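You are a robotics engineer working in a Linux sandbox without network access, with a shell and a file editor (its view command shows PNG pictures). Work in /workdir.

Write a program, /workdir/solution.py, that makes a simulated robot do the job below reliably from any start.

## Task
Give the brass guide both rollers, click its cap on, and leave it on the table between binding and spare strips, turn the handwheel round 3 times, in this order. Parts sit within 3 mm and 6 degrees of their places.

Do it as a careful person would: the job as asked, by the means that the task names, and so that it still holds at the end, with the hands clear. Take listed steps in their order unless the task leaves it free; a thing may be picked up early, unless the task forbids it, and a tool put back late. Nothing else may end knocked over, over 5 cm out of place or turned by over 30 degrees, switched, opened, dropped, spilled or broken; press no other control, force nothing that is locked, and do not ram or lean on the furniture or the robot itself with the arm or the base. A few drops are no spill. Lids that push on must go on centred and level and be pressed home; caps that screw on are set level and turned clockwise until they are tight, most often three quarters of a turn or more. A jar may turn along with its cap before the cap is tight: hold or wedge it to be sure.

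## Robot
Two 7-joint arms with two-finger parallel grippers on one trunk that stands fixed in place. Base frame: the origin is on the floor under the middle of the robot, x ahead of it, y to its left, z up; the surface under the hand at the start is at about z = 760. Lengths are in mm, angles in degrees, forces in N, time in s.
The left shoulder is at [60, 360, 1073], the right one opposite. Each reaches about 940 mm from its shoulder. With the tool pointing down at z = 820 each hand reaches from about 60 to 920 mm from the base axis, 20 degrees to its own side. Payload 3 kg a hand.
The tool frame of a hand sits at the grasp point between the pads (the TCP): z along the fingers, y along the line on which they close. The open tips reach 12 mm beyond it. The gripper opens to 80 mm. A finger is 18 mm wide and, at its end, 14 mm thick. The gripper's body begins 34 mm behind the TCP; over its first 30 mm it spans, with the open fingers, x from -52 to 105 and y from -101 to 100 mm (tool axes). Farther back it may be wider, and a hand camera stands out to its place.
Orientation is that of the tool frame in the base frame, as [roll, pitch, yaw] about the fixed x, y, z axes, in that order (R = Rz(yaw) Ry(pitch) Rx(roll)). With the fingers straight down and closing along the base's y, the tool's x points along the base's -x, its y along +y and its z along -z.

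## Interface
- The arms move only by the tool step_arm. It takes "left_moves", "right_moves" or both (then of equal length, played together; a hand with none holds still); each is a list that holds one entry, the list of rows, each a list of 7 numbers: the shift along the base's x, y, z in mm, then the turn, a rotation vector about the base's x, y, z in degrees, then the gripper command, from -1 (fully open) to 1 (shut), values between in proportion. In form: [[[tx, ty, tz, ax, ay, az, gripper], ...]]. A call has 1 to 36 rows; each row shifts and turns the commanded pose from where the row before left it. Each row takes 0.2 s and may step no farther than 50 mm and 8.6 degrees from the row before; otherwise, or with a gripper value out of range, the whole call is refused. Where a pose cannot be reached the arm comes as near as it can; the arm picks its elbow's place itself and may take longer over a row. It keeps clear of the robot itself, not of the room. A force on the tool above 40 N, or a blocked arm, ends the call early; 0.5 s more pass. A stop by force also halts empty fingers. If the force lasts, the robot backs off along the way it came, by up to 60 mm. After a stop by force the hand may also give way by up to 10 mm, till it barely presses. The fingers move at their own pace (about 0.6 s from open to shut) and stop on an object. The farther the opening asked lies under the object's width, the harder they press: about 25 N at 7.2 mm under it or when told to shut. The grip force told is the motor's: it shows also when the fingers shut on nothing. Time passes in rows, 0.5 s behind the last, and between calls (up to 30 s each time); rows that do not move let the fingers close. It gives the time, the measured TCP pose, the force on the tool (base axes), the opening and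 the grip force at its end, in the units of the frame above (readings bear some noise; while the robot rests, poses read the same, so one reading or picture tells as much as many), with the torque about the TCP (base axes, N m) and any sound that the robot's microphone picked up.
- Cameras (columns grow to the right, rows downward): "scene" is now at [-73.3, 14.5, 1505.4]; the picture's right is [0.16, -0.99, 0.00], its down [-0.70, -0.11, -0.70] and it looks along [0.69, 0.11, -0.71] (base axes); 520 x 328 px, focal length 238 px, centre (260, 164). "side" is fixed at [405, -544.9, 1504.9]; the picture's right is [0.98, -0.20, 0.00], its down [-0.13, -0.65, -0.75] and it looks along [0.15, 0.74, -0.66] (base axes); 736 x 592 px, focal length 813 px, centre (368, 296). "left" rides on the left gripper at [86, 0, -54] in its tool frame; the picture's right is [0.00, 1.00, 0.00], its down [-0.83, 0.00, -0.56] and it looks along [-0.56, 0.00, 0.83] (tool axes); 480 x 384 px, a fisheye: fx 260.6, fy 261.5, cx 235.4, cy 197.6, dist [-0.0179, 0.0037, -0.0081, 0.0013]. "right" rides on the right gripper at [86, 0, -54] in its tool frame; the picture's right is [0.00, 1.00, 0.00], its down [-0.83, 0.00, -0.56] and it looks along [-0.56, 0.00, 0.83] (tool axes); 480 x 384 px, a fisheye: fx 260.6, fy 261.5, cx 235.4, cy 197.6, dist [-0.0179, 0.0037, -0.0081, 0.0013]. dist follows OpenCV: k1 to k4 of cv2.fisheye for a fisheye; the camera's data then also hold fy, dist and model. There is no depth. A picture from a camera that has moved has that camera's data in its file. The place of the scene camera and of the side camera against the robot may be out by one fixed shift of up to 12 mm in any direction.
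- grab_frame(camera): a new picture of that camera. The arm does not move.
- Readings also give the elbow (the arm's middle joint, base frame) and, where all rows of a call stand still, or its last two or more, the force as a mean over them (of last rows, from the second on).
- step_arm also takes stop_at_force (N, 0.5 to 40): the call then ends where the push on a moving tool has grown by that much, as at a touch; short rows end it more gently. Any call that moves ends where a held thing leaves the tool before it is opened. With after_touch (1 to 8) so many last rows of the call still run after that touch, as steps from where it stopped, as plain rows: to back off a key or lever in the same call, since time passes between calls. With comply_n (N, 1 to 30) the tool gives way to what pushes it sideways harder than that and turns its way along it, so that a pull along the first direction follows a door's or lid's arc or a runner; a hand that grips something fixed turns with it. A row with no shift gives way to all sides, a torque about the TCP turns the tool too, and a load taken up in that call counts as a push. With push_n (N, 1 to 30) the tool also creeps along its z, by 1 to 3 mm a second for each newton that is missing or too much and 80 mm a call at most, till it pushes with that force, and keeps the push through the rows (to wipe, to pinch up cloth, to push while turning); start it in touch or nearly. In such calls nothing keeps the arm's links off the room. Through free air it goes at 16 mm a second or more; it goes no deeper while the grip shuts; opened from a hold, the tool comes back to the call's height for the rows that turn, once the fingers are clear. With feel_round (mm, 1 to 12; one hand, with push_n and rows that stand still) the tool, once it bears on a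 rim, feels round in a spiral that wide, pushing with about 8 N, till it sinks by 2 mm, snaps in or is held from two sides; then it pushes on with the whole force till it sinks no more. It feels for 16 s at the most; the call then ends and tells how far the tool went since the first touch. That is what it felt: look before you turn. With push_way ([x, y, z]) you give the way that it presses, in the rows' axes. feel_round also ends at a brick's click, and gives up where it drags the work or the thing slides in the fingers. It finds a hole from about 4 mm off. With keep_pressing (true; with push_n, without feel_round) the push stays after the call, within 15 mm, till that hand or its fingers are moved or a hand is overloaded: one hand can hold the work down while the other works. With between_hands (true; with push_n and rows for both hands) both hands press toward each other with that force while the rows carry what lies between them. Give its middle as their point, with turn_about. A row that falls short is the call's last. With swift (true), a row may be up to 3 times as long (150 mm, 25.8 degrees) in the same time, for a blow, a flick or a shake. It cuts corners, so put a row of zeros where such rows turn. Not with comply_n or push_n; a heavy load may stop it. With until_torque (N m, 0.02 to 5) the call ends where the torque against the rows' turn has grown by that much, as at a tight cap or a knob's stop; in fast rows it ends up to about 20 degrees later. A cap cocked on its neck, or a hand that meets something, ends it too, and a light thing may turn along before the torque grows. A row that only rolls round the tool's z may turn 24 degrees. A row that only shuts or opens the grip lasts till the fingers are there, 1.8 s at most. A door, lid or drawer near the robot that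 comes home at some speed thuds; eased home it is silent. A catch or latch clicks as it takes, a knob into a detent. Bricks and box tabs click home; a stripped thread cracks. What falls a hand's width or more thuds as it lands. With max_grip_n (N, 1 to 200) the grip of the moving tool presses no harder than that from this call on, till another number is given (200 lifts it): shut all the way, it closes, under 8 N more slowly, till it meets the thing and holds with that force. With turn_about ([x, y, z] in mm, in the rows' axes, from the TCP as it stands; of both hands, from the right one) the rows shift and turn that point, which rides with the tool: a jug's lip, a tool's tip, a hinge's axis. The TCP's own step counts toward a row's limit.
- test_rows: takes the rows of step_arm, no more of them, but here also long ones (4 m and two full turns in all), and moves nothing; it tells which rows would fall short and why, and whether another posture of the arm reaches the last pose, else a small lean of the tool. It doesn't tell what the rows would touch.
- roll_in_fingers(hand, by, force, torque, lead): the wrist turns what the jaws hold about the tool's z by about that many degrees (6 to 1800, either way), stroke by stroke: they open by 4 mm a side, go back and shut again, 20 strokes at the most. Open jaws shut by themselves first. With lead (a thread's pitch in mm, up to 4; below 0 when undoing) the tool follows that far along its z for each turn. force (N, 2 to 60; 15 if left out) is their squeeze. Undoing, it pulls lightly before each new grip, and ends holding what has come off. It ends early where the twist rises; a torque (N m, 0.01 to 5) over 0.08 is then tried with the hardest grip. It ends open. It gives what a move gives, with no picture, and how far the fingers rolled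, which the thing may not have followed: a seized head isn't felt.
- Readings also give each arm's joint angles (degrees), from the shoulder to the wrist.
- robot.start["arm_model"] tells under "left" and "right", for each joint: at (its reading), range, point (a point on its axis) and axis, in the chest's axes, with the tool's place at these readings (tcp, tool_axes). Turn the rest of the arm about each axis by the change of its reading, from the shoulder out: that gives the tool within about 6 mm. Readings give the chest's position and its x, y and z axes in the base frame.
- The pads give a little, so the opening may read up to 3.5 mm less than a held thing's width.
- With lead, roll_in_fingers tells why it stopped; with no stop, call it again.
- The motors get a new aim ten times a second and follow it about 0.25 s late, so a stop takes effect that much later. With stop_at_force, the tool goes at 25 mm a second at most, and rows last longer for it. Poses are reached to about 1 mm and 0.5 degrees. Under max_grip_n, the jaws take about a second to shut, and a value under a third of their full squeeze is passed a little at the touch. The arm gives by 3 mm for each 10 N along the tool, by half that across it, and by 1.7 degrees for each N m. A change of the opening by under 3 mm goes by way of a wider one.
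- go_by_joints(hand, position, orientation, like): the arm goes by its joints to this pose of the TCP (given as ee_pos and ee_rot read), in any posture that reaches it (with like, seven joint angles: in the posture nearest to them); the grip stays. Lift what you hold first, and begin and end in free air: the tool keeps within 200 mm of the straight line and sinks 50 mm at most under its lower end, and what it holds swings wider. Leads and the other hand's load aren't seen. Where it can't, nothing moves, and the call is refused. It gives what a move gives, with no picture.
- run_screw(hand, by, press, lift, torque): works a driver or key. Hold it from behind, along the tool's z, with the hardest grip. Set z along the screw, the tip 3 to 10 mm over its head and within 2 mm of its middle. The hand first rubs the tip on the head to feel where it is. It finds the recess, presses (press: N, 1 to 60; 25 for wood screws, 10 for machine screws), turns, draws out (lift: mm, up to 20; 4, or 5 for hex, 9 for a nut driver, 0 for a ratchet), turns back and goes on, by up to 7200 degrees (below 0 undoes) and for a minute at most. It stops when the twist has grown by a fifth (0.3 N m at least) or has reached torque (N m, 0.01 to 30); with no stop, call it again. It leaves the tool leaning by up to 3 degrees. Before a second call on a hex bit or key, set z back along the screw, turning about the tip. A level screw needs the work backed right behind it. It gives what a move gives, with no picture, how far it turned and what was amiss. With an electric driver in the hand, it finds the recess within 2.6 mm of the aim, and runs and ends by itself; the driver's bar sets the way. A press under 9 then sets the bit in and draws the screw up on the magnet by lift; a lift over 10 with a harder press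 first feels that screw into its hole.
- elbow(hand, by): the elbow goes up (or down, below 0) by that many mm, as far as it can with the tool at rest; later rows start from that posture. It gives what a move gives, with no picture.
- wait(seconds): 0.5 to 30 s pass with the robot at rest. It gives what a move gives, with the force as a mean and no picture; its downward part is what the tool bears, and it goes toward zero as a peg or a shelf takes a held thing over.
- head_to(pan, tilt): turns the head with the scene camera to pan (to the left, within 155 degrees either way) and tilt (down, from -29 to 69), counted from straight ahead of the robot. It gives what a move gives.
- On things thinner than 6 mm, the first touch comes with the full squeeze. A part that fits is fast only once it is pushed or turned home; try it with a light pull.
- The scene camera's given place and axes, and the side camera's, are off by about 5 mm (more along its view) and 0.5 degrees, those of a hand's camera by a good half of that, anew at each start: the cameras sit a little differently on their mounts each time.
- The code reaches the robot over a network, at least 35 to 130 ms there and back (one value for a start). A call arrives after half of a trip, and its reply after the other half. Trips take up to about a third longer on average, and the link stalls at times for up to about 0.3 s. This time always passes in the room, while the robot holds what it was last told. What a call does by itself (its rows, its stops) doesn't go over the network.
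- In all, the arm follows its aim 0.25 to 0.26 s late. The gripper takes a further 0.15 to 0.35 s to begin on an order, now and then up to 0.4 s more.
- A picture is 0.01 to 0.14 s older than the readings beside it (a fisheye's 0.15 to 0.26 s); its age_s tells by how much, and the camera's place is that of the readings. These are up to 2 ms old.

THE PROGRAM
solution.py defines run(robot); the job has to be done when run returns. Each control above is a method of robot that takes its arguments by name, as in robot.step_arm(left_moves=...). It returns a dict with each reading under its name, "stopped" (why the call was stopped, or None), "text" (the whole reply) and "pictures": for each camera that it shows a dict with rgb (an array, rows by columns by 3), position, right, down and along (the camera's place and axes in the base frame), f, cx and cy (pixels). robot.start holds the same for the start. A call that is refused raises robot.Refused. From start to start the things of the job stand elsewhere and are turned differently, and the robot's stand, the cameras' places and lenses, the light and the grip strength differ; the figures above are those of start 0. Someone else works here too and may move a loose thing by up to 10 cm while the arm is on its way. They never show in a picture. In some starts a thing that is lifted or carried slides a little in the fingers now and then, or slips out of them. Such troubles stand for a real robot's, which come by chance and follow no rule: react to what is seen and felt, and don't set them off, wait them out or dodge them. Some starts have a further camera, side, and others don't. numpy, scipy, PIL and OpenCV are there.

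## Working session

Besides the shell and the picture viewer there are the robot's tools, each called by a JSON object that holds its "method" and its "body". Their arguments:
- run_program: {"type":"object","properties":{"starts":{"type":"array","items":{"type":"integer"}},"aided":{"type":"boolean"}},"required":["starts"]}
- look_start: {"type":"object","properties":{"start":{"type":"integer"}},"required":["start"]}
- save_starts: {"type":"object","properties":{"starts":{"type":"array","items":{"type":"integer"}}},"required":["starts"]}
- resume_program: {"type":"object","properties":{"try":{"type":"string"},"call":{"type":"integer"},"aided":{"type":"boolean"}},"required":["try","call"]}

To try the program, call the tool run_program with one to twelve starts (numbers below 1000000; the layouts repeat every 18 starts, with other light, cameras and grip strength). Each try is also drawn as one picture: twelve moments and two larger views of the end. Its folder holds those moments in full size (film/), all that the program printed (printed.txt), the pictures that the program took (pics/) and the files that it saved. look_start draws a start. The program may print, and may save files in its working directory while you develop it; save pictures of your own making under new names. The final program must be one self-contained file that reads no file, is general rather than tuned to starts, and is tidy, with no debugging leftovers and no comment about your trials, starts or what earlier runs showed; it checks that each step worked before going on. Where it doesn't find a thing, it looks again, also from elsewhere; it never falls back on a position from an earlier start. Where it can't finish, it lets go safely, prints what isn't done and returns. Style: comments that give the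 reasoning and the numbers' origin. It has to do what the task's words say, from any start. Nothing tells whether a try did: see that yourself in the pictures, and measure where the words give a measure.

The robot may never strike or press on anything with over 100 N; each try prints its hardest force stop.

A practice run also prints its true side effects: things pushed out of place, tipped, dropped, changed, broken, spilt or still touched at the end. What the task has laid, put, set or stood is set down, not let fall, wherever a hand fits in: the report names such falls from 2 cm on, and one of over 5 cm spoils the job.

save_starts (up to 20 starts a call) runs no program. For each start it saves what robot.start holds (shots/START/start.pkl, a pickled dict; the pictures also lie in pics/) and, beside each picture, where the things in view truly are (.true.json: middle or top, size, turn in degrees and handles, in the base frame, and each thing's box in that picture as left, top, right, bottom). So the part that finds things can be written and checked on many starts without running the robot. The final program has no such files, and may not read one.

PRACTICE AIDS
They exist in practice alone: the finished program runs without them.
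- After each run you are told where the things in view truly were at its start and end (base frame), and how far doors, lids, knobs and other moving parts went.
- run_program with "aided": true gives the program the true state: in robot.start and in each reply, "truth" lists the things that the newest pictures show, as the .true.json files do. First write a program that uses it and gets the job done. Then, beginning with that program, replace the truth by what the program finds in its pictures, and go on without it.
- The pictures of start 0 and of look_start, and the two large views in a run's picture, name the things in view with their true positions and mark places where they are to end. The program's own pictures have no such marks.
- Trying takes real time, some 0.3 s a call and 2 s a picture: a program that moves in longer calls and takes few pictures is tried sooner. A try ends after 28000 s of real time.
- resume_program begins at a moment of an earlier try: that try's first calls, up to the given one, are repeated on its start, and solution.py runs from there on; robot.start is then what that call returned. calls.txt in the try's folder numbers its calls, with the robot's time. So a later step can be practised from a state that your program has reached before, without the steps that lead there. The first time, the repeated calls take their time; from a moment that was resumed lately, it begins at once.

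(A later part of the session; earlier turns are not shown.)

```bash
cd /workdir; cut -c1-200 runs/012_start0/log.txt | sed -n '8,135p' | grep -v '^ travel'
```

```text
[5 t28] travel [-130. -159.   62.] [240.02   0.  ] [ 47.  26.  -7. 124.   6.  30.  94.]
[6 t32] travel [-130. -159.   70.] [135.02  30.  ] [ 29.  40.  12.  96. -10.  75.   1.]
[7 t38]  calib 19 (array([-0.02, -2.46, -0.69, -0.31, -0.47,  0.05]), np.float64(0.5665499660895083)) 3.2327669609999994
mount [-0.02 -2.46 -0.69 -0.31 -0.47  0.05] [700.47 -19.66 760.  ] 44.76299601074732 [-281.23 -281.23  -29.36  -29.36  171.    188.     12.  ]
[8 t46] travel [ 100. -200.  170.] [134.76 -12.  ] [  5.  15.  11. 125.   6.  30. -36.]
[9 t49]survey cap0[616.77 -74.03]s1.00 roller0[496.32   5.3 ]s0.97 roller0[549.09  56.1 ]s0.97 guide0[643.06 112.11]s0.95
[10 t56]  !! sight the roller is not where it was
[11 t62]survey cap0[617.04 -73.62]s1.00 guide0[643.38 112.26]s0.95 roller0[496.98   5.31]s0.93 roller0[587.97  95.72]s0.93
[12 t68]  sight roller0[587.9   95.84]s0.95 moved [-0.07  0.12]
[13 t70]  sight roller0[588.2  95.9]s0.95 moved [0.3  0.06]
  sink True [ 0.6  -0.    5.09] z 773.7 [ 0.  -0.5  0.2]
  shut 38.1 [-0.01  0.1   0.15]
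[14 t77]  load roller off [ 0.32 -0.37 -0.64] tilt [-0.06 -0.34  0.01] s0.89 w 38.1 F [-0.01  0.1   0.15]
[15 t79]  load roller off [-0.16 -0.34 -0.38] tilt [-0.1  -0.09  0.02] s1.00 w 38.1 F [ 0.2  -0.35 -0.27]
[16 t82]  load roller off [ 0.28  0.2  -0.46] tilt [-0.17  0.09  0.04] s1.00 w 38.1 F [-0.12 -0.31 -0.03]
  sight guide0[642.93 113.19]s0.93 moved [-0.45  0.93]
[17 t84]  load roller off [ 0.33  0.14 -0.61] tilt [-0.15 -0.01  0.03] s1.00 w 38.1 F [-0.06  0.05  0.3 ]
  sight guide0[643.03 112.5 ]s0.93 moved [ 0.1  -0.69]
  sink True [0.3  0.27 2.  ] z 779.4 [0.5 0.3 0.7]
[18 t97]  sight guide1[643.48 113.15]s0.90 moved [0.45 0.65]
[19 t103]  sight roller0[497.45   5.04]s0.98 moved [ 0.47 -0.28]
[20 t104]  sight roller0[497.74   4.66]s0.98 moved [ 0.29 -0.38]
  sink True [0.66 1.34 5.29] z 773.9 [-0.3  1.3 -0.3]
  shut 39.3 [ 0.08 -0.04  0.03]
[21 t112]  load roller off [ 0.17  0.96 -0.56] tilt [-0.2   0.17  0.04] s0.98 w 39.3 F [ 0.08 -0.04  0.03]
[22 t114]  load roller off [ 0.47  0.77 -0.75] tilt [-0.31  0.1   0.07] s1.00 w 39.3 F [-0.05  0.1   0.17]
[23 t118]  load roller off [ 0.32  0.37 -0.67] tilt [-0.07 -0.07  0.01] s1.00 w 39.3 F [0.41 0.19 0.17]
  sight guide1[643.32 113.21]s0.95 moved [-0.16  0.07]
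[24 t119]  load roller off [ 0.11  0.17 -0.43] tilt [-0.06 -0.13  0.01] s1.00 w 39.3 F [ 0.03  0.59 -0.17]
  sight guide1[643.14 113.04]s0.93 moved [-0.18 -0.17]
  sink True [ 0.16 -2.04 13.6 ] z 800.1 [-0.7  0.3 -0.6]
  sink False [-0.54  0.46  2.3 ] z 788.8 [-0.2  0.1  2.8]
[25 t131]  sight guide2[642.65 113.51]s0.93 moved [-0.49  0.47]
[26 t137]  sight cap0[617.41 -73.49]s0.95 moved [0.37 0.12]
[27 t139]  sight cap0[617.67 -73.27]s0.88 moved [0.26 0.22]
  sink True [-0.17  0.67  5.19] z 773.8 [ 0.9 -0.4 -0.2]
  shut 15.4 [ 0.   -0.12 -0.11]
[28 t147]  load cap off [-3.44 -0.16  2.27] tilt [-0.59 -2.83  0.13] s1.00 w 15.4 F [ 0.   -0.12 -0.11]
[29 t148]  load cap off [-2.51 -0.08  1.7 ] tilt [-0.14 -0.5   0.03] s1.00 w 15.4 F [-0.12  0.37  0.39]
[30 t154]  load cap off [-1.45  0.26  0.9 ] tilt [ 0.97  1.6  -0.2 ] s1.00 w 15.4 F [ 0.02  0.26 -0.27]
  sight guide2[642.92 113.11]s1.00 moved [ 0.27 -0.4 ]
[31 t155]  load cap off [-1.55  1.32  0.71] tilt [-11.57 -11.09   2.42] s0.68 w 15.4 F [ 0.26 -0.14  0.17]
  sight guide2[642.52 113.58]s0.97 moved [-0.4   0.47]
  sink True [-0.02 -0.87 10.6 ] z 810.8 [-0.2  0.4  1.4]
  sink True [0.28 0.13 3.4 ] z 803.6 [-1.1  0.4  0.2]
  follow stopped in row 2 (left hand): it sank and bears again, or is held from two sides; the commanded pose is now th ['the left tool went since the first touch: [0.4, 0.2, -1.0]', 'heard: snap'] [6
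[32 t169]  sight guide3[644.99 113.06]s0.86 moved [ 2.47 -0.51]
[33 t172]place [854.65 330.43 760.  ] [ 356. -140.    0.]
[34 t177]  sight guide3[645.32 113.27]s0.83 moved [0.33 0.2 ]
[35 t179]  sight guide3[645.26 112.89]s0.86 moved [-0.06 -0.38]
  sink True [-0.76 -1.19  6.19] z 800.0 [ 0.  -0.5 -0.5]
  shut 15.3 [-0.39 -0.42  0.36]
[36 t186]  load guide off [-0.25  0.16  0.1 ] tilt [-1.03 -1.03  0.22] s0.72 w 15.3 F [-0.39 -0.42  0.36]
[37 t188]  load guide off [ 0.87 -0.69  1.36] tilt [ 1.78  4.2  -0.38] s0.71 w 15.3 F [ 0.07 -0.06 -0.61]
[38 t194]  load guide off [ 0.39 -0.02  0.82] tilt [ 0.15  2.05 -0.03] s0.86 w 15.2 F [ 0.08  0.25 -0.71]
  sink True [-0.52  0.53  3.8 ] z 801.8 [-0.8 -0.2  0.4]
[39 t201]  sight guide3[854.21 330.51]s0.86 moved [-0.44  0.08]
[40 t212] travel [-70. -35. 240.] [44.76 45.  ] [ 24.  34.  28.  89. -63.  77. -62.]
[41 t214]  mark 0 -0.030407124239647962
wheel (array([698.25, -19.23, 958.01]), np.float64(-0.030407124239647962)) 0.4523809523809524
  shut 76.0 [-6.44  5.44  0.26]
[42 t232]  mark 120.88888888888889 92.72094587596996
[43 t237]  mark 0.0 14.457915901932578
  shut 76.9 [-4.62  3.11  1.03]
[44 t252]  mark 119.27907521931421 75.76178890090041
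[45 t257]  mark 0.0 None
  shut 74.8 [-6.29  4.95 -0.27]
[46 t272]  mark 126.5259754968575 84.82903950142583
[47 t277]  mark 0.0 15.06637412958251
  shut 76.2 [-5.58  3.5   0.99]
[48 t292]  mark 119.21146874957532 109.1259378042835
[49 t297]  mark 0.0 None
  shut 70.2 [-12.64  10.06   5.76]
[50 t312]  mark 122.35545688393461 None
[51 t317]  mark 0.0 None
  shut 76.3 [-5.35  4.9   1.22]
[52 t332]  mark 122.35545688393461 73.4846797985962
[53 t337]  mark 0.0 18.30937760703083
  shut 76.8 [-2.01  2.19  0.05]
[54 t351]  mark 118.27670254478825 104.81359463918369
[55 t356]  mark 0.0 None
  shut 75.4 [-6.47  4.9   1.09]
[56 t371]  mark 124.63119964731534 77.45171742140437
[57 t376]  mark 0.0 16.9952343912962
  shut 75.6 [-5.56  4.37  0.63]
[58 t390]  mark 118.49572641407735 77.00303393946177
[59 t396]  mark 0.0 22.742441312391108
  shut 75.0 [-5.97  4.72  1.43]
[60 t410]  mark 117.53785859389488 133.5083278202819
[61 t415]  mark 0.0 16.763872854416874
  shut 74.1 [-5.5   4.29  1.26]
[62 t429]  mark 118.53428667022392 None
[63 t434]  mark 0.0 19.722618045786376
  shut 76.3 [-6.53  5.35  1.33]
[64 t449]  mark 118.04116247166233 None
[65 t454]  mark 0.0 26.792472531621687
  shut 75.3 [-5.45  4.08  0.13]
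[66 t469]  mark 116.86285339068978 134.57345573942968
[67 t474]  mark 0.0 18.51877502499471
  shut 75.6 [-6.38  5.25  0.59]
[68 t488]  mark 118.2418029751276 None
[69 t494]  mark 0.0 20.244875320324038
  shut 74.7 [-8.59  4.87  0.92]
[70 t508]  mark 117.95411959257272 None
[71 t513]  mark 0.0 24.788203946600984
  shut 75.8 [-6.36  5.38  0.83]
[72 t527]  mark 117.19689815485988 121.30801251804732
[73 t532]  mark 0.0 15.48251771308934
  shut 74.7 [-5.6   4.15  0.83]
[74 t546]  mark 118.74784586044518 78.00028795981594
[75 t552]  mark 0.0 None
  shut 74.5 [-6.25  4.66  1.11]
[76 t566]  mark 129.99386098318888 None
[77 t572]  mark 0.0 36.47716298446172
```

```bash
cd /workdir && ls && wc -l src/*.py dev.py && cat src/a_base.py src/b_arm.py
```

```text
dev.py
e1.py
e2.py
e3.py
e4.py
e5.py
e6.py
e7.py
e8.py
geo.py
kin0.py
m1.py
mont.py
old
pics
runs
shots
show.py
solution.py
src
start0
summ.py
t1.py
t2.py
t3.py
t4.py
t5.py
v
vis0.py
w0.py
xlib.py
   95 src/a_base.py
  154 src/b_arm.py
   63 src/c_view.py
  132 src/d_parts.py
  144 src/e_bench.py
  151 src/f_find.py
  421 src/g_job.py
   51 dev.py
 1211 total
"""Assemble the roller guide, stand it between binding and spare strips, turn the handwheel.

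The left hand does all the work and its camera all the measuring; the right hand keeps out of
the way. Lengths are in mm, angles in degrees, forces in N.

The bench frame (u, w, h) lies on the table top under the middle of the handwheel: u runs along
the machine toward the needle, w toward the back of the table, h up.

A stance is a pose of the hand that closes level, as (x, y, z, yaw, lean): see attitude().
"""
import heapq
import itertools
from collections import namedtuple

import cv2
import numpy as np
from scipy.ndimage import gaussian_filter1d, map_coordinates
from scipy.optimize import least_squares
from scipy.spatial.transform import Rotation

UP = np.array([0.0, 0.0, 1.0])

# The robot, from its description.
TABLE_Z = 760.0
SHOULDER = np.array([60.0, 360.0, 1073.0])
FULL_OPENING = 80.0
TIP_REACH = 12.0
FINGER_HALF_WIDTH = 9.0
ROWS_PER_CALL = 36


class Trouble(Exception):
    """A step that cannot be done or did not hold."""


def unit(v):
    v = np.asarray(v, float)
    return v / np.linalg.norm(v, axis=-1, keepdims=True)


def dots(a, b):
    return np.sum(a * b, axis=-1)


def across(v, axis):
    """The direction of the part of v that is square to an axis."""
    return unit(v - axis * dots(v, axis)[..., None] + 1e-9)


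def turn(vector):
    return Rotation.from_rotvec(vector, degrees=True).as_matrix()


def turn_between(start, end):
    return Rotation.from_matrix(end @ start.T).as_rotvec(degrees=True)


def heading(angle):
    angle = np.radians(angle)
    return np.stack([np.cos(angle), np.sin(angle), 0 * angle], axis=-1)


def bearing(v):
    return np.degrees(np.arctan2(v[1], v[0]))


def wrapped(angle):
    return (angle + 180) % 360 - 180


def apart(a, b):
    """Distance seen from above."""
    return np.hypot(a[0] - b[0], a[1] - b[1])


def at_height(p, h):
    """The point over or under p that is h above the table."""
    return np.array([p[0], p[1], TABLE_Z + h], float)


def attitude(yaw, lean):
    """Tool axes with the fingers down, closing level, and the camera toward the bearing yaw.

    A positive lean tips the wrist away from the camera's side, which raises the camera.
    """
    out, lean = heading(yaw), np.radians(lean)[..., None]
    x, z = np.cos(lean) * out + np.sin(lean) * UP, np.sin(lean) * out - np.cos(lean) * UP
    return np.stack([x, np.cross(z, x), z], axis=-1)


def tips_below_tcp(lean):
    lean = np.radians(lean)
    return TIP_REACH * np.cos(lean) + FINGER_HALF_WIDTH * abs(np.sin(lean))


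# ------------------------------------------------------------------------------------- the arm

# Balls (x, y, z, radius) in tool axes round the gripper's body, the last two links and the camera
# with its stalk. They are sized from pictures of the arm and then made 8 mm larger, for the
# errors of servo and bench frame.
HAND_BALLS = np.array([(0, y, z, 35) for y in (-76, -40, 0, 40, 76) for z in (-60, -85)]
                      + [(0, 0, -115, 52), (0, 0, -150, 54), (0, 50, -125, 44), (0, -50, -125, 44),
                         (0, 0, -200, 58), (0, 0, -243, 58), (92, 0, -64, 32), (50, 0, -85, 24)], float)
# The forearm passes the wrist on one side: (sideways, toward the elbow, radius). These have
# 15 mm to spare, since the arm picks its elbow's place itself.
FOREARM_BALLS = np.array([(0, 0, 71), (80, 0, 67), (85, 70, 60), (60, 140, 63), (30, 200, 73),
                          (0, 280, 75)], float)
# Links, from arm_model: the forearm's axis is 12.1 degrees off the line from wrist to elbow.
UPPER_ARM, FOREARM, FOREARM_BEND, WRIST_OFFSET, HAND_LENGTH = 326.5, 392.8, 12.1, 88.0, 207.0


def arm_shape(p, rot, opening):
    """Balls round the left arm for many poses at once, elbow up, and which poses it reaches.

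    The six balls of the fingers come first.
    """
    x, z = rot[..., 0], rot[..., 2]
    hub = p - HAND_LENGTH * z
    offset = across(SHOULDER - hub, z)
    # The wrist's offset points along the forearm, which in turn depends on the wrist's place.
    for _ in range(8):
        wrist = hub + WRIST_OFFSET * offset
        span = np.linalg.norm(SHOULDER - wrist, axis=-1, keepdims=True)
        home = (SHOULDER - wrist) / span
        cosine = (span ** 2 + FOREARM ** 2 - UPPER_ARM ** 2) / (2 * span * FOREARM)
        rise = np.arccos(np.clip(cosine, -1, 1)) + np.radians(FOREARM_BEND)
        back = home * np.cos(rise) + across(UP, home) * np.sin(rise)
        offset = unit(offset + across(back, z))
    side = np.cross(offset, z)
    joint_5 = np.degrees(np.arccos(np.clip(dots(across(z, back), across(-UP, back)), -1, 1)))
    joint_6 = np.degrees(np.arccos(-dots(back, z)))
    joint_7 = np.degrees(np.arctan2(dots(x, side), dots(x, offset)))
    # The joints keep 15 to 30 degrees off their limits, and the elbow 20 degrees off straight;
    # the wrist would flip over where joint 6 passes zero.
    reached = ((span[:, 0] < 708) & (joint_5 < 135) & (joint_6 > 14) & (joint_6 < 160)
               & ((joint_7 < 104) | (joint_7 > 166)))
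    fingers = [(0, s * (opening / 2 + 7), z, r) for s in (-1, 1) for z, r in ((3, 12), (-12, 14), (-27, 17))]
    in_tool = np.r_[fingers, HAND_BALLS]
    forearm = wrist[:, None] + FOREARM_BALLS[:, :1] * side[:, None] + FOREARM_BALLS[:, 1:2] * back[:, None]
    centres = np.concatenate([p[:, None] + in_tool[:, :3] @ rot.transpose(0, 2, 1), forearm], axis=1)
    return centres, np.r_[in_tool[:, 3], FOREARM_BALLS[:, 2]], reached


def stance_at(p, yaw, lean):
    """A stance with its yaw counted so that straight ways between stances suit joint 7's range."""
    middle = bearing(p - SHOULDER) + 135
    return np.r_[p, middle + wrapped(yaw - middle), lean]


def stances_between(start, end, step):
    """Stances on the straight way, at most step mm and 6 degrees apart, without the first."""
    way = end - start
    n = int(np.ceil(max(1, np.linalg.norm(way[:3]) / step, np.linalg.norm(way[3:]) / 6)))
    return start + way * np.arange(1, n + 1)[:, None] / n


def poses_of(stances):
    return stances[:, :3], attitude(stances[:, 3], stances[:, 4])


class Hand:
    """The left hand: absolute moves on top of step_arm's relative rows.

    aim is the pose last asked for, and sent is what the rows so far add up to.
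    """

    def __init__(self, robot):
        self.robot = robot
        self.grip = -1.0
        self.heard = ""
        self.take(robot.start)
        self.aim = self.sent = self.position, self.rotation

    def take(self, reply):
        self.reply = reply
        self.position = np.array(reply["left_ee_pos"], float)
        self.rotation = Rotation.from_euler("xyz", reply["left_ee_rot"], degrees=True).as_matrix()
        self.width = reply["left_width"]
        self.force = np.array(reply.get("left_mean force", reply["left_force"]), float)
        self.heard += " ".join(line for line in reply["text"].splitlines() if line.startswith("heard"))

    @property
    def stance(self):
        p, (x, y, z) = self.aim[0], self.aim[1].T
        return stance_at(p, bearing(y) + 90, np.degrees(np.arctan2(x[2], -z[2])))

    def follow(self, poses, rest=0, **options):
        """Go through poses, one a row, then stand for some rows. Tells why it stopped, if it did."""
        poses = list(poses)
        poses += [poses[-1] if poses else self.aim] * rest
        for first in range(0, len(poses), ROWS_PER_CALL):
            rows = []
            for pose in poses[first:first + ROWS_PER_CALL]:
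                # The robot takes rows to a tenth, so what is rounded off goes into the next row.
                row = np.zeros(6) if pose is self.aim else np.round(
                    np.r_[pose[0] - self.sent[0], turn_between(self.sent[1], pose[1])], 1)
                self.aim, self.sent = pose, (self.sent[0] + row[:3], turn(row[3:]) @ self.sent[1])
                rows.append([*row.tolist(), self.grip])
            self.take(self.robot.step_arm(left_moves=[rows], **options))
            stopped = self.reply["stopped"]
            # The servo errs by 3 mm and half a degree; much more means that rows fell short.
            if "push_n" not in options and (np.linalg.norm(self.position - self.sent[0]) > 9 or
                                            np.linalg.norm(turn_between(self.rotation, self.sent[1])) > 3):
                stopped = stopped or "the arm fell short"
            if stopped or "push_n" in options:
                self.aim = self.sent = self.position, self.rotation
                return stopped
        return None

    def glide(self, poses, rest=2):
        """Follow poses in free air."""
        stopped = self.follow(poses, rest)
        if stopped:
            raise Trouble(stopped)
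        # The servo misses by half a mm at random, and the commanded pose is not told after a
        # stop. Taking over a third of each miss removes what lasts and adds little of the rest.
        p, rot = self.sent
        self.sent = p + (self.position - p) / 3, turn(turn_between(rot, self.rotation) / 3) @ rot

    def way_to(self, stance, step):
        return zip(*poses_of(stances_between(self.stance, stance, step)))

    def go(self, stance, step=8.0):
        self.glide(self.way_to(stance, step))

    def rise(self, by):
        self.go(self.stance + [0, 0, by, 0, 0])

    def sink(self, stance, step=1.5, force=3.0):
        """Go on to a stance; True if something was touched first. 3 N is six times the noise."""
        return bool(self.follow(self.way_to(stance, step), stop_at_force=force))

    def open_to(self, width):
        self.grip = 1 - 2 * min(width, FULL_OPENING) / FULL_OPENING
        self.follow([], rest=1, max_grip_n=200)
        self.follow([], rest=2)

    def shut(self, force):
        self.grip = 1.0
        self.follow([], rest=1, max_grip_n=force)
        self.follow([], rest=3)

    def fingers(self):
        """The corners of each finger."""
        return [self.position + np.array([(x, side * (self.width / 2 + y), z) for x in (-9, 9)
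                                          for y, z in ((0, 12), (14, 12), (0, -34), (24, -34))]) @ self.rotation.T
                for side in (-1, 1)]
```

```bash
cd /workdir && cat src/c_view.py src/d_parts.py
```

```text
# ------------------------------------------------------------------------------------ pictures

class View:
    """A picture with its colour cast taken out, and the camera that took it."""

    def __init__(self, picture, mount=np.zeros(6)):
        self.picture = picture
        rgb = np.asarray(picture["rgb"], np.float32)
        # The table and the robot are the brightest colourless things in any view.
        flat = rgb.reshape(-1, 3)[::7]
        top, low = flat.max(axis=1), flat.min(axis=1)
        pale = flat[(top - low < 0.25 * top) & (top < 250)]
        pale = pale[pale[:, 1] >= np.percentile(pale[:, 1], 60)] if len(pale) else flat + 1
        self.rgb = rgb / np.median(pale, axis=0).astype(np.float32)
        self.focal = np.array([picture["f"], picture.get("fy", picture["f"])])
        self.centre = np.array([picture["cx"], picture["cy"]])
        self.given = np.column_stack([picture["right"], picture["down"], picture["along"]])
        self.remount(mount)

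    def remount(self, mount):
        """Correct the camera's given place by a shift and a turn in its own axes."""
        self.origin = np.array(self.picture["position"]) + self.given @ mount[:3]
        self.axes = self.given @ turn(mount[3:])

    def project(self, points):
        q = (points - self.origin) @ self.axes
        if self.picture.get("model") == "fisheye":
            r = np.hypot(q[..., 0], q[..., 1]) + 1e-9
            t = np.minimum(np.arctan2(r, q[..., 2]), 1.6)    # the lens sees nothing behind itself
            scale = t * (1 + sum(k * t ** (2 * i + 2) for i, k in enumerate(self.picture["dist"]))) / r
        else:
            scale = 1 / np.maximum(q[..., 2], 1e-3)
        return q[..., :2] * scale[..., None] * self.focal + self.centre

    def channel(self, weights):
        return self.rgb @ np.array(weights, np.float32)

    def colours(self, points):
        """Red, green and blue at points in space, NaN outside the picture."""
        px = self.project(points)
        return [map_coordinates(self.rgb[..., k], [px[..., 1], px[..., 0]], order=1, cval=np.nan)
                for k in range(3)]

    def edges(self, image, points, outward, tangent, reach):
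        """Where the image drops most steeply near each point of an outline, going outward.

        Gives the pixels, the outline's normals in the picture and the size of each drop.
        """
        px = self.project(points)
        normal = unit(self.project(points + 0.1 * tangent) - px)[:, ::-1] * [1, -1]
        normal *= np.sign(dots(self.project(points + 0.1 * outward) - px, normal))[:, None]
        offsets = np.arange(-reach - 3, reach + 3.01, 0.25)          # 3 px more to smooth over
        line = px[:, None] + offsets[:, None] * normal[:, None]
        profile = map_coordinates(image, [line[..., 1], line[..., 0]], order=1, mode="nearest")
        slope = -gaussian_filter1d(profile, 3, axis=1, order=1)
        row, best = np.arange(len(px)), slope[:, 12:-12].argmax(axis=1) + 12
        a, b, c = (slope[row, best + k] for k in (-1, 0, 1))
        offset = offsets[best] + 0.25 * np.clip((a - c) / (2 * (a - 2 * b + c) - 1e-9), -1, 1)
        drop = profile[row, best - 10] - profile[row, best + 10]
        inside = np.all((px > 3) & (px < np.array(image.shape[::-1]) - 4), axis=1)
        return px + offset[:, None] * normal, normal, np.where(inside, drop, np.nan)


# ------------------------------------------------------------------------------- round parts

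# A part is a cylinder with rounded rims, measured in close pictures. tint weighs red, green and
# blue so that the part stands out from anything white, grey or black.
Shape = namedtuple("Shape", "radius height rounding bore tint")
ROLLER = Shape(20.0, 10.6, 0.6, 4.3, (1, 0, -1))
DISC = Shape(20.0, 4.0, 0.8, 0.0, (0.5, 0.5, -1))
CAP = Shape(8.0, 16.0, 1.5, 0.0, (-1, 0, 1))
WHEEL = Shape(40.0, 25.0, 2.0, 0.0, (-1, 0, 0))
PIN_TOP, CAP_SEAT = 35.0, 26.5

Fit = namedtuple("Fit", "foot axis score")
STANDING = (100, 0, 0)


def seat(level):
    """Height over the table of the disc's top with that many rollers on it."""
    return DISC.height + level * ROLLER.height


def rim_points(eye, shape, foot, axis, angles):
    """Outline of a part seen from above its top: far top rim, near bottom rim and both sides.

    Gives points, outward directions and tangents; with a bore, the bore's top rim comes last.
    """
    toward = unit((eye - foot) - axis * ((eye - foot) @ axis))
    side = np.cross(axis, toward)
    core, low, high = shape.radius - shape.rounding, shape.rounding, shape.height - shape.rounding
    graze = np.arccos(min(1.0, core / ((eye - foot) @ toward)))
    around = np.r_[angles, [graze] * 3, [-graze] * 3][:, None]
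    radial = np.cos(around) * toward + np.sin(around) * side
    rise = np.r_[np.where(abs(angles) < graze, low, high), np.linspace(low, high, 5)[[1, 2, 3] * 2]]
    points = foot + core * radial + rise[:, None] * axis
    tangent = np.cross(axis, radial)
    tangent[len(angles):] = axis
    outward = unit(np.cross(tangent, points - eye))
    outward *= np.sign(dots(outward, points - foot - axis * shape.height / 2))[:, None]
    points = points + shape.rounding * outward
    if shape.bore:
        radial = radial[:len(angles):2]
        points = np.r_[points, foot + shape.height * axis + shape.bore * radial]
        outward, tangent = np.r_[outward, -radial], np.r_[tangent, np.cross(axis, radial)]
    return points, outward, tangent


class Outline:
    """The edges of one part in one picture, and how far a pose of the part misses them."""

    ANGLES = np.radians(np.arange(-175, 180, 10.0))
    OUTER = len(ANGLES) + 6

    def __init__(self, view, shape, foot, axis, reach, hidden=None):
        self.view, self.shape = view, shape
        points, outward, tangent = rim_points(view.origin, shape, foot, axis, self.ANGLES)
        n = self.OUTER
        found = [view.edges(view.channel(shape.tint), points[:n], outward[:n], tangent[:n], reach)]
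        if shape.bore:
            found.append(view.edges(view.channel((1, 0, 0)), points[n:], outward[n:], tangent[n:],
                                    min(reach, 4)))
        self.pixels, self.normals, drop = (np.concatenate(column) for column in zip(*found))
        self.seen = np.isfinite(drop)
        if hidden is not None:
            self.seen &= ~hidden(view, points)
        # Grain alone makes drops of up to 0.02 of white.
        self.used = self.seen & (np.nan_to_num(drop) > 0.025)

    def misses(self, foot, axis, swell=0.0):
        """In pixels; swell is by how much blur makes the part look larger all round."""
        points = rim_points(self.view.origin, self.shape, foot, axis, self.ANGLES)[0]
        return (dots(self.view.project(points) - self.pixels, self.normals) + swell)[self.used]

    def score(self, foot, axis, swell=0.0):
        """Share of the visible outline that has an edge within a pixel of it."""
        if self.seen.mean() < 0.3:
            return 0.0
        return np.sum(abs(self.misses(foot, axis, swell)) < 1.0) / self.seen.sum()


def fit_part(view, shape, foot, axis=UP, slack=STANDING, hidden=None, reaches=(10, 5, 2.5)):
    """Pose of a part near a guess. slack is how far it may be off: level, in height and in tilt."""
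    def pose(x):
        tilted = turn([x[3], x[4], 0]) @ axis
        return foot + x[:3] + (axis - tilted) * shape.height / 2, tilted, x[5]

    # Blur swells an outline by half a pixel at most; left free, that would pass for nearness.
    spread = np.array([slack[0], slack[0], slack[1], slack[2], slack[2], 0.5 if slack == STANDING else 0.1])
    free = np.eye(6)[spread > 0]
    x = np.zeros(len(free))
    for reach in reaches:
        outline = Outline(view, shape, *pose(x @ free)[:2], reach, hidden)
        if outline.used.sum() < 12:
            return Fit(foot, axis, 0.0)
        x = least_squares(lambda x: np.r_[outline.misses(*pose(x @ free)), x / spread[spread > 0]], x,
                          loss="cauchy", f_scale=0.2 * reach).x
    return Fit(*pose(x @ free)[:2], outline.score(*pose(x @ free)))


def behind(bodies):
    """A test for points that lie behind convex bodies, given by their corners, or within 2 px."""
    def hidden(view, points):
        hulls = [cv2.convexHull(view.project(body).astype(np.float32)) for body in bodies]
        return np.array([any(cv2.pointPolygonTest(hull, (float(x), float(y)), True) > -2 for hull in hulls)
                         for x, y in view.project(points)])
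    return hidden


def calibrate(sightings):
    """The camera's error on its mount, from parts that lie still and are seen from several sides.

    sightings holds (number of the part, view, shape, foot), from uncorrected views. Gives the
    correction and the worst outline's median miss in pixels.
    """
    outlines = [(k, Outline(view, shape, foot, UP, 2.5)) for k, view, shape, foot in sightings]
    feet = {k: foot for k, _, _, foot in sightings}
    slots = {k: 7 + 2 * n for n, k in enumerate(feet)}
    # Stated errors: about 3 mm and 0.3 degrees. An edge is good to 0.3 px, but the 50 edges of
    # one outline err together, so the priors weigh as if each were good to 1.5 px.
    spread = np.r_[[3] * 3, [0.3] * 3, 0.5, [100] * 2 * len(feet)] / 1.5

    def misses(x):
        for _, outline in outlines:
            outline.view.remount(x[:6])
        return [outline.misses(feet[k] + [x[slots[k]], x[slots[k] + 1], 0], UP, x[6])
                for k, outline in outlines]

    x = np.zeros(len(spread))
    for loss in ("soft_l1", "cauchy"):
        x = least_squares(lambda x: np.concatenate(misses(x) + [x / spread]), x, loss=loss,
                          f_scale=0.5, ftol=1e-5).x
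    return x[:6], max(np.median(abs(m)) for m in misses(x))
```

```bash
cd /workdir && cat src/e_bench.py src/f_find.py
```

```text
# ------------------------------------------------------------------------------------ the bench

# The table's front edge and near end and the handwheel's axle in the bench frame, and the fixed
# things as boxes (u from, to, w from, to, h from, to, rounding), all measured in pictures.
FRONT_EDGE, NEAR_END, AXLE_HEIGHT = -210.0, -365.0, 202.0
WHEEL_BOX = (-14, 35, -42, 42, 160, 244, 0)
FIXED_BOXES = [
    (35, 150, -52, 52, 0, 308, 0),          # column with the control box on it
    (150, 440, -50, 50, 140, 330, 0),       # arm with the thread guides on it
    (355, 440, -50, 50, 0, 270, 0),         # head, needle and foot
    (355, 385, -75, -40, 135, 265, 0),      # tension knobs
    (40, 130, -88, -50, 98, 120, 0),        # reverse lever
    (60, 112, -72, -50, 143, 193, 0),       # stitch length dial
    (15, 35, 20, 100, 0, 260, 0),           # cable
    (-330, -90, 190, 330, 0, 700, 0)]       # thread stand


class Bench:
    """The bench frame, what stands on the table, and ways for the hand that keep clear of it."""

    def __init__(self, origin, yaw):
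        self.origin, self.yaw = origin, yaw
        self.axes = np.column_stack([heading(yaw), heading(yaw - 90), UP])
        self.tall = FIXED_BOXES + [WHEEL_BOX]

    def point(self, u, w, h=0.0):
        return self.origin + np.stack(np.broadcast_arrays(u, w, h), axis=-1) @ self.axes.T

    def local(self, p):
        return (p - self.origin) @ self.axes

    def post(self, p, radius, top, bottom=0.0):
        """The box of an upright round thing."""
        u, w, _ = self.local(p)
        return u, u, w, w, bottom, top, radius

    def gaps(self, points, boxes):
        """Distance of each point from the nearest box."""
        q, boxes = self.local(points)[..., None, :], np.array(boxes, float)
        out = np.maximum(np.maximum(boxes[:, 0:6:2] - q, q - boxes[:, 1:6:2]), 0)
        level = np.maximum(np.hypot(out[..., 0], out[..., 1]) - boxes[:, 6], 0)
        return np.hypot(level, out[..., 2]).min(axis=-1)

    def in_sight(self, view, p):
        """Whether a point lies on the table with nothing tall between it and the camera."""
        u, w, _ = self.local(p)
        ray = p + np.linspace(0, 1, 60)[:, None] * (view.origin - p)
        return u > NEAR_END + 8 and FRONT_EDGE + 8 < w < 150 and self.gaps(ray, self.tall).min() > 0

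    def room(self, p, rot, opening, boxes, load=0.0):
        """For each pose, how far the arm's balls stay from the boxes and the table; -1000 if out
        of reach. load is the radius of a held part, which ends level with the fingertips.
        """
        centres, radii, reached = arm_shape(p, rot, opening)
        over_table = (centres[:, 6:, 2] - TABLE_Z - radii[6:]).min(axis=1)
        if load:
            ring = (load - 6) * heading(np.arange(0, 360, 45)) - 5 * UP
            centres, radii = np.concatenate([centres, p[:, None] + ring], axis=1), np.r_[radii, [10] * 8]
        gap = (self.gaps(centres, boxes) - radii).min(axis=1)
        return np.where(reached, np.minimum(gap, over_table), -1000.0)

    def route(self, start, goal, via, room):
        """The shortest chain of clear straight legs over some of the stances via, or None.

        This is A* that checks a leg only when its turn comes; a degree counts as a mm.
        """
        if room(goal[None])[0] < 0:
            return None
        nodes = np.r_[[start, goal], via[room(via) > 2]]
        # A hand that is too near something already may leave, if it gets no nearer.
        least = [min(0.0, room(nodes[:1])[0] - 1)] + [0.0] * (len(nodes) - 1)
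        lengths = np.linalg.norm(nodes[:, None] - nodes, axis=-1) + 30
        queue, came_from, checks = [(0.0, 0.0, 0, 0)], {}, 0
        while queue and checks < 4000:
            _, gone, node, last = heapq.heappop(queue)
            if node in came_from:
                continue
            checks += 1
            if node and room(stances_between(nodes[last], nodes[node], 10)).min() < least[last]:
                continue
            came_from[node] = last
            if node == 1:
                chain = [1]
                while came_from[chain[0]]:
                    chain.insert(0, came_from[chain[0]])
                return nodes[chain]
            for other, length in enumerate(gone + lengths[node]):
                if other not in came_from:
                    heapq.heappush(queue, (length + (other != 1) * lengths[other, 1], length, other, node))
        return None


def find_bench(view):
    """The bench frame from the table's near corner, white against the floor; None if unseen."""
    cell = 3.0
    grid = np.stack(np.meshgrid(*[np.arange(-600, 600, cell)] * 2, [0]), axis=-1)[:, :, 0]
    grid = grid + at_height(view.origin, 0)
    # The median takes out printed lines; the logarithm makes an edge in shadow count as much.
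    grey = np.log(view.colours(grid)[0] + 0.15).astype(np.float32)
    slope = np.stack(np.gradient(cv2.medianBlur(np.nan_to_num(grey), 5))[::-1], axis=-1)
    strong = (np.linalg.norm(slope, axis=-1) > 0.1) & (cv2.erode(np.isfinite(grey).astype(np.uint8),
                                                                np.ones((9, 9))) > 0)
    spots, slope = grid[strong][:, :2], slope[strong]

    def best_line(inward):
        """Votes for the straight edge that is bright on its inward side, and its offset."""
        facing = unit(slope) @ inward > 0.95
        votes, offsets = np.histogram(spots[facing] @ inward, np.arange(-2000, 2000, cell),
                                      weights=slope[facing] @ inward)
        k = gaussian_filter1d(votes, 1).argmax()
        return votes[k - 1:k + 2].sum(), offsets[k] + cell / 2

    # Both edges of the corner face the robot, and the front edge runs off to the left.
    lines = [(yaw, best_line(heading(yaw)[:2]), best_line(heading(yaw - 90)[:2]))
             for yaw in np.arange(0, 90, 0.5)]
    yaw, (_, end), (_, front) = max(lines, key=lambda line: line[1][0] * line[2][0])
    origin = (end - NEAR_END) * heading(yaw) + (front - FRONT_EDGE) * heading(yaw - 90)
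    return fit_bench(view, Bench(at_height(origin, 0), yaw))


def fit_bench(view, bench):
    """Fit a rough bench frame to the table's edges; None if they or the black wheel are not there."""
    along_front, along_end = np.arange(NEAR_END + 10, 250, 8), np.arange(FRONT_EDGE + 10, 30, 5)
    u = np.r_[along_front, [NEAR_END] * len(along_end)]
    w = np.r_[[FRONT_EDGE] * len(along_front), along_end]
    inward = np.where((w == FRONT_EDGE)[:, None], bench.axes[:, 1], bench.axes[:, 0])
    pixels, normals, drop = view.edges(view.channel((1, 0, 0)), bench.point(u, w), -inward,
                                       np.cross(UP, inward), 6)
    used = np.nan_to_num(drop) > 0.15

    def moved(x):
        return Bench(bench.origin + [x[0], x[1], 0], bench.yaw + x[2])

    def misses(x):
        return dots(view.project(moved(x).point(u, w)) - pixels, normals)[used]

    if used[:len(along_front)].mean() < 0.4 or used[len(along_front):].mean() < 0.4:
        return None
    x = least_squares(misses, np.zeros(3), loss="cauchy", f_scale=0.5).x
    rim = moved(x).point(-2, np.linspace(-30, 30, 13), AXLE_HEIGHT + 25)
    dark = np.nan_to_num(view.colours(rim)[0], nan=1) < 0.3
    return moved(x) if np.mean(abs(misses(x)) < 1) > 0.7 and dark.mean() > 0.6 else None


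# ------------------------------------------------------------------------------ finding things

# A thing on the table. The guide's level counts what is on it: two rollers, then the cap.
Part = namedtuple("Part", "kind foot level score")

# The oil can's spout as (reach, height), and its body's radius and height.
SPOUT = np.array([(10, 148), (20, 162), (40, 177), (60, 183), (80, 183), (100, 183), (122, 183)])
CAN_RADIUS, CAN_HEIGHT = 40.0, 130.0


def shape_of(kind, level=0):
    if kind == "guide":
        return ROLLER._replace(bore=0.0, height=seat(min(level, 2))) if level else DISC
    return ROLLER if kind == "roller" else CAP


def coloured(view, points, colour):
    """Which points look orange, brass, blue or black.

    With green counted from blue to red, the rollers lie at 0.38, brass at 0.73, red things at 0.
    """
    r, g, b = (np.nan_to_num(c, nan=1.0) for c in view.colours(points))
    if colour == "black":
        return np.maximum(r, b) < 0.25
    if colour == "blue":
        return b - r > np.maximum(0.3 * b, 0.04)
    green = (g - b) / np.maximum(r - b, 1e-3)
    low, high = (0.18, 0.55) if colour == "orange" else (0.55, 1.1)
    return (r - b > np.maximum(0.35 * r, 0.06)) & (green > low) & (green < high)


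def patches(view, bench, colour, h, least):
    """Middles of the patches of a colour that are at least that wide, drawn on the level h."""
    cell = 1.5
    u, w = np.meshgrid(np.arange(NEAR_END, 520, cell), np.arange(FRONT_EDGE, 260, cell))
    points = bench.point(u, w, h)
    mask = cv2.morphologyEx(coloured(view, points, colour).astype(np.uint8), cv2.MORPH_CLOSE,
                            np.ones((3, 3)))
    # Filling the outlines takes in bores, pins and glare; the deepest spots then part things
    # that touch each other in the picture.
    cv2.drawContours(mask, cv2.findContours(mask, cv2.RETR_EXTERNAL, cv2.CHAIN_APPROX_NONE)[0], -1, 1, -1)
    depth = cell * cv2.distanceTransform(mask, cv2.DIST_L2, 5)
    found = []
    while depth.max() > least / 2 and len(found) < 8:
        spot = np.unravel_index(depth.argmax(), depth.shape)
        near = np.hypot(u - u[spot], w - w[spot]) < 1.6 * depth[spot]
        found.append((at_height(points[near & (depth > 0.8 * depth[spot])].mean(axis=0), 0), 2 * depth[spot]))
        depth[near] = 0
    return found


def has_pin(view, foot, level):
    """Whether something crosses the orange where the pin would stand."""
    pin = foot + np.linspace(seat(level) + 6, PIN_TOP - 2, 8)[:, None] * UP
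    return coloured(view, pin, "orange").mean() < 0.3


def examine(view, part, hidden=None):
    """The part with its place refined from a picture, and how well it fits there."""
    fit = fit_part(view, shape_of(part.kind, part.level), part.foot, hidden=hidden)
    level = part.level
    if level >= 2:
        crown = fit.foot + (CAP_SEAT + CAP.height - 3) * UP + 4 * heading(np.arange(0, 360, 30))
        level = 3 if hidden is None and coloured(view, crown, "blue").mean() > 0.5 else 2
    return Part(part.kind, fit.foot, level, fit.score)


def find_parts(view, bench, hidden=None):
    """The rollers, the guide and the cap that stand on the table in a slanting view."""
    parts = []
    for colour, kind in (("orange", "roller"), ("brass", "guide"), ("blue", "cap")):
        shape = shape_of(kind)
        for middle, width in patches(view, bench, colour, 0.7 * shape.height, 0.9 * shape.radius):
            if width > 3.6 * shape.radius or not bench.in_sight(view, middle + shape.height * UP):
                continue
            if hidden and hidden(view, (middle + 0.7 * shape.height * UP)[None])[0]:
                continue
            part = examine(view, Part(kind, middle, 0, 0), hidden)
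            if kind == "roller":
                stack = max((examine(view, Part("guide", middle, level, 0), hidden) for level in (1, 2)),
                            key=lambda stack: stack.score)
                if stack.score > part.score - 0.1 and has_pin(view, stack.foot, min(stack.level, 2)):
                    part = stack
            parts.append(part)
    # A cap on the guide, or a sliver of the disc under a roller, is not a thing of its own.
    kept = []
    for part in sorted(parts, key=lambda part: (-part.level, -part.score)):
        crowns = [other.foot + (CAP_SEAT + 8) * UP for other in kept if other.level == 3]
        on_guide = any(np.linalg.norm(np.cross(unit(crown - view.origin), part.foot + 8 * UP - view.origin)) < 10
                       for crown in crowns)
        if part.score > 0.75 and not on_guide and all(apart(part.foot, other.foot) > 24 for other in kept):
            kept.append(part)
    return kept


def find_can(view, bench):
    """Boxes round the oil can, whose spout reaches out to where the wrist works; None if unseen."""
    for middle, width in patches(view, bench, "blue", 50, CAN_RADIUS):
        # The brass lid hides part of the body, so its middle is searched along with the spout.
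        shifts = np.array(list(itertools.product(range(-24, 25, 4), range(-24, 25, 4), [0])))
        arcs = SPOUT[:, :1] * heading(np.arange(0, 360, 3))[:, None] + SPOUT[:, 1:] * UP
        lid = 105 * UP + 16 * heading(np.arange(0, 360, 45))
        feet = middle + shifts[:, None, None]
        score = (coloured(view, feet + arcs, "brass").mean(axis=-1)
                 + coloured(view, feet + lid, "brass").mean(axis=-1))
        if score.max() > 1.3:
            shift, arc = np.nonzero(score > score.max() - 0.01)
            foot, spout = middle + shifts[shift].mean(axis=0), arcs[arc[len(arc) // 2]]
            return ([bench.post(foot, CAN_RADIUS, CAN_HEIGHT)]
                    + [bench.post(foot + p, 12, p[2] + 5, p[2] - 12) for p in spout])
    return None


def find_gap(view, bench):
    """The spot on the table between the spare strips and the binding; None if they are unseen.

    Both are black. Coming from the column, the spare strips are the first wide black stretch in
    front of the bed, and the binding, which sticks out farther, is the next black thing.
    """
    u = np.arange(100.0, 520.0)
    runs = []
    for w in (-100, -140):
        black = coloured(view, bench.point(u[:, None], w + np.arange(-4, 5, 2), 3), "black").mean(axis=1) > 0.5
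        steps = np.flatnonzero(np.diff(np.r_[0, black, 0])).reshape(-1, 2)
        runs.append([(u[a], u[b - 1]) for a, b in steps if b - a > 10])
    for (_, spare), (inner, _) in zip(runs[0], runs[0][1:]):
        for binding, _ in runs[1]:
            # The gap must take the guide with 10 mm to spare on each side. The spare strips end
            # short of the outer line, so the guide keeps by the binding, a radius off it.
            if abs(binding - inner) < 15 and binding - spare > 60:
                return bench.point(binding - min(42, (binding - spare) / 2), -140)
    return None


def find_mark(view, centre, axle, near):
    """The angle, from the top toward the operator, of the white mark on the wheel's rim.

    Only the rim within 50 degrees of the angle near is searched; None if it is not there.
    """
    angles = near + np.arange(-62, 62.1, 0.5)
    rim = centre + WHEEL.radius * turn(angles[:, None] * axle) @ UP
    # The mark runs right across the rim, which the glints on the flutes do not.
    light = np.nan_to_num(view.colours(rim[:, None] + np.linspace(-5, 5, 7)[:, None] * axle)[0]).min(axis=1)
    light = gaussian_filter1d(light, 3)
    stripe = light[24:-24] - np.maximum(light[:-48], light[48:])
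    if stripe.max() < 0.25:
        return None
    bright = stripe > 0.5 * stripe.max()
    return np.average(angles[24:-24][bright], weights=stripe[bright])
```

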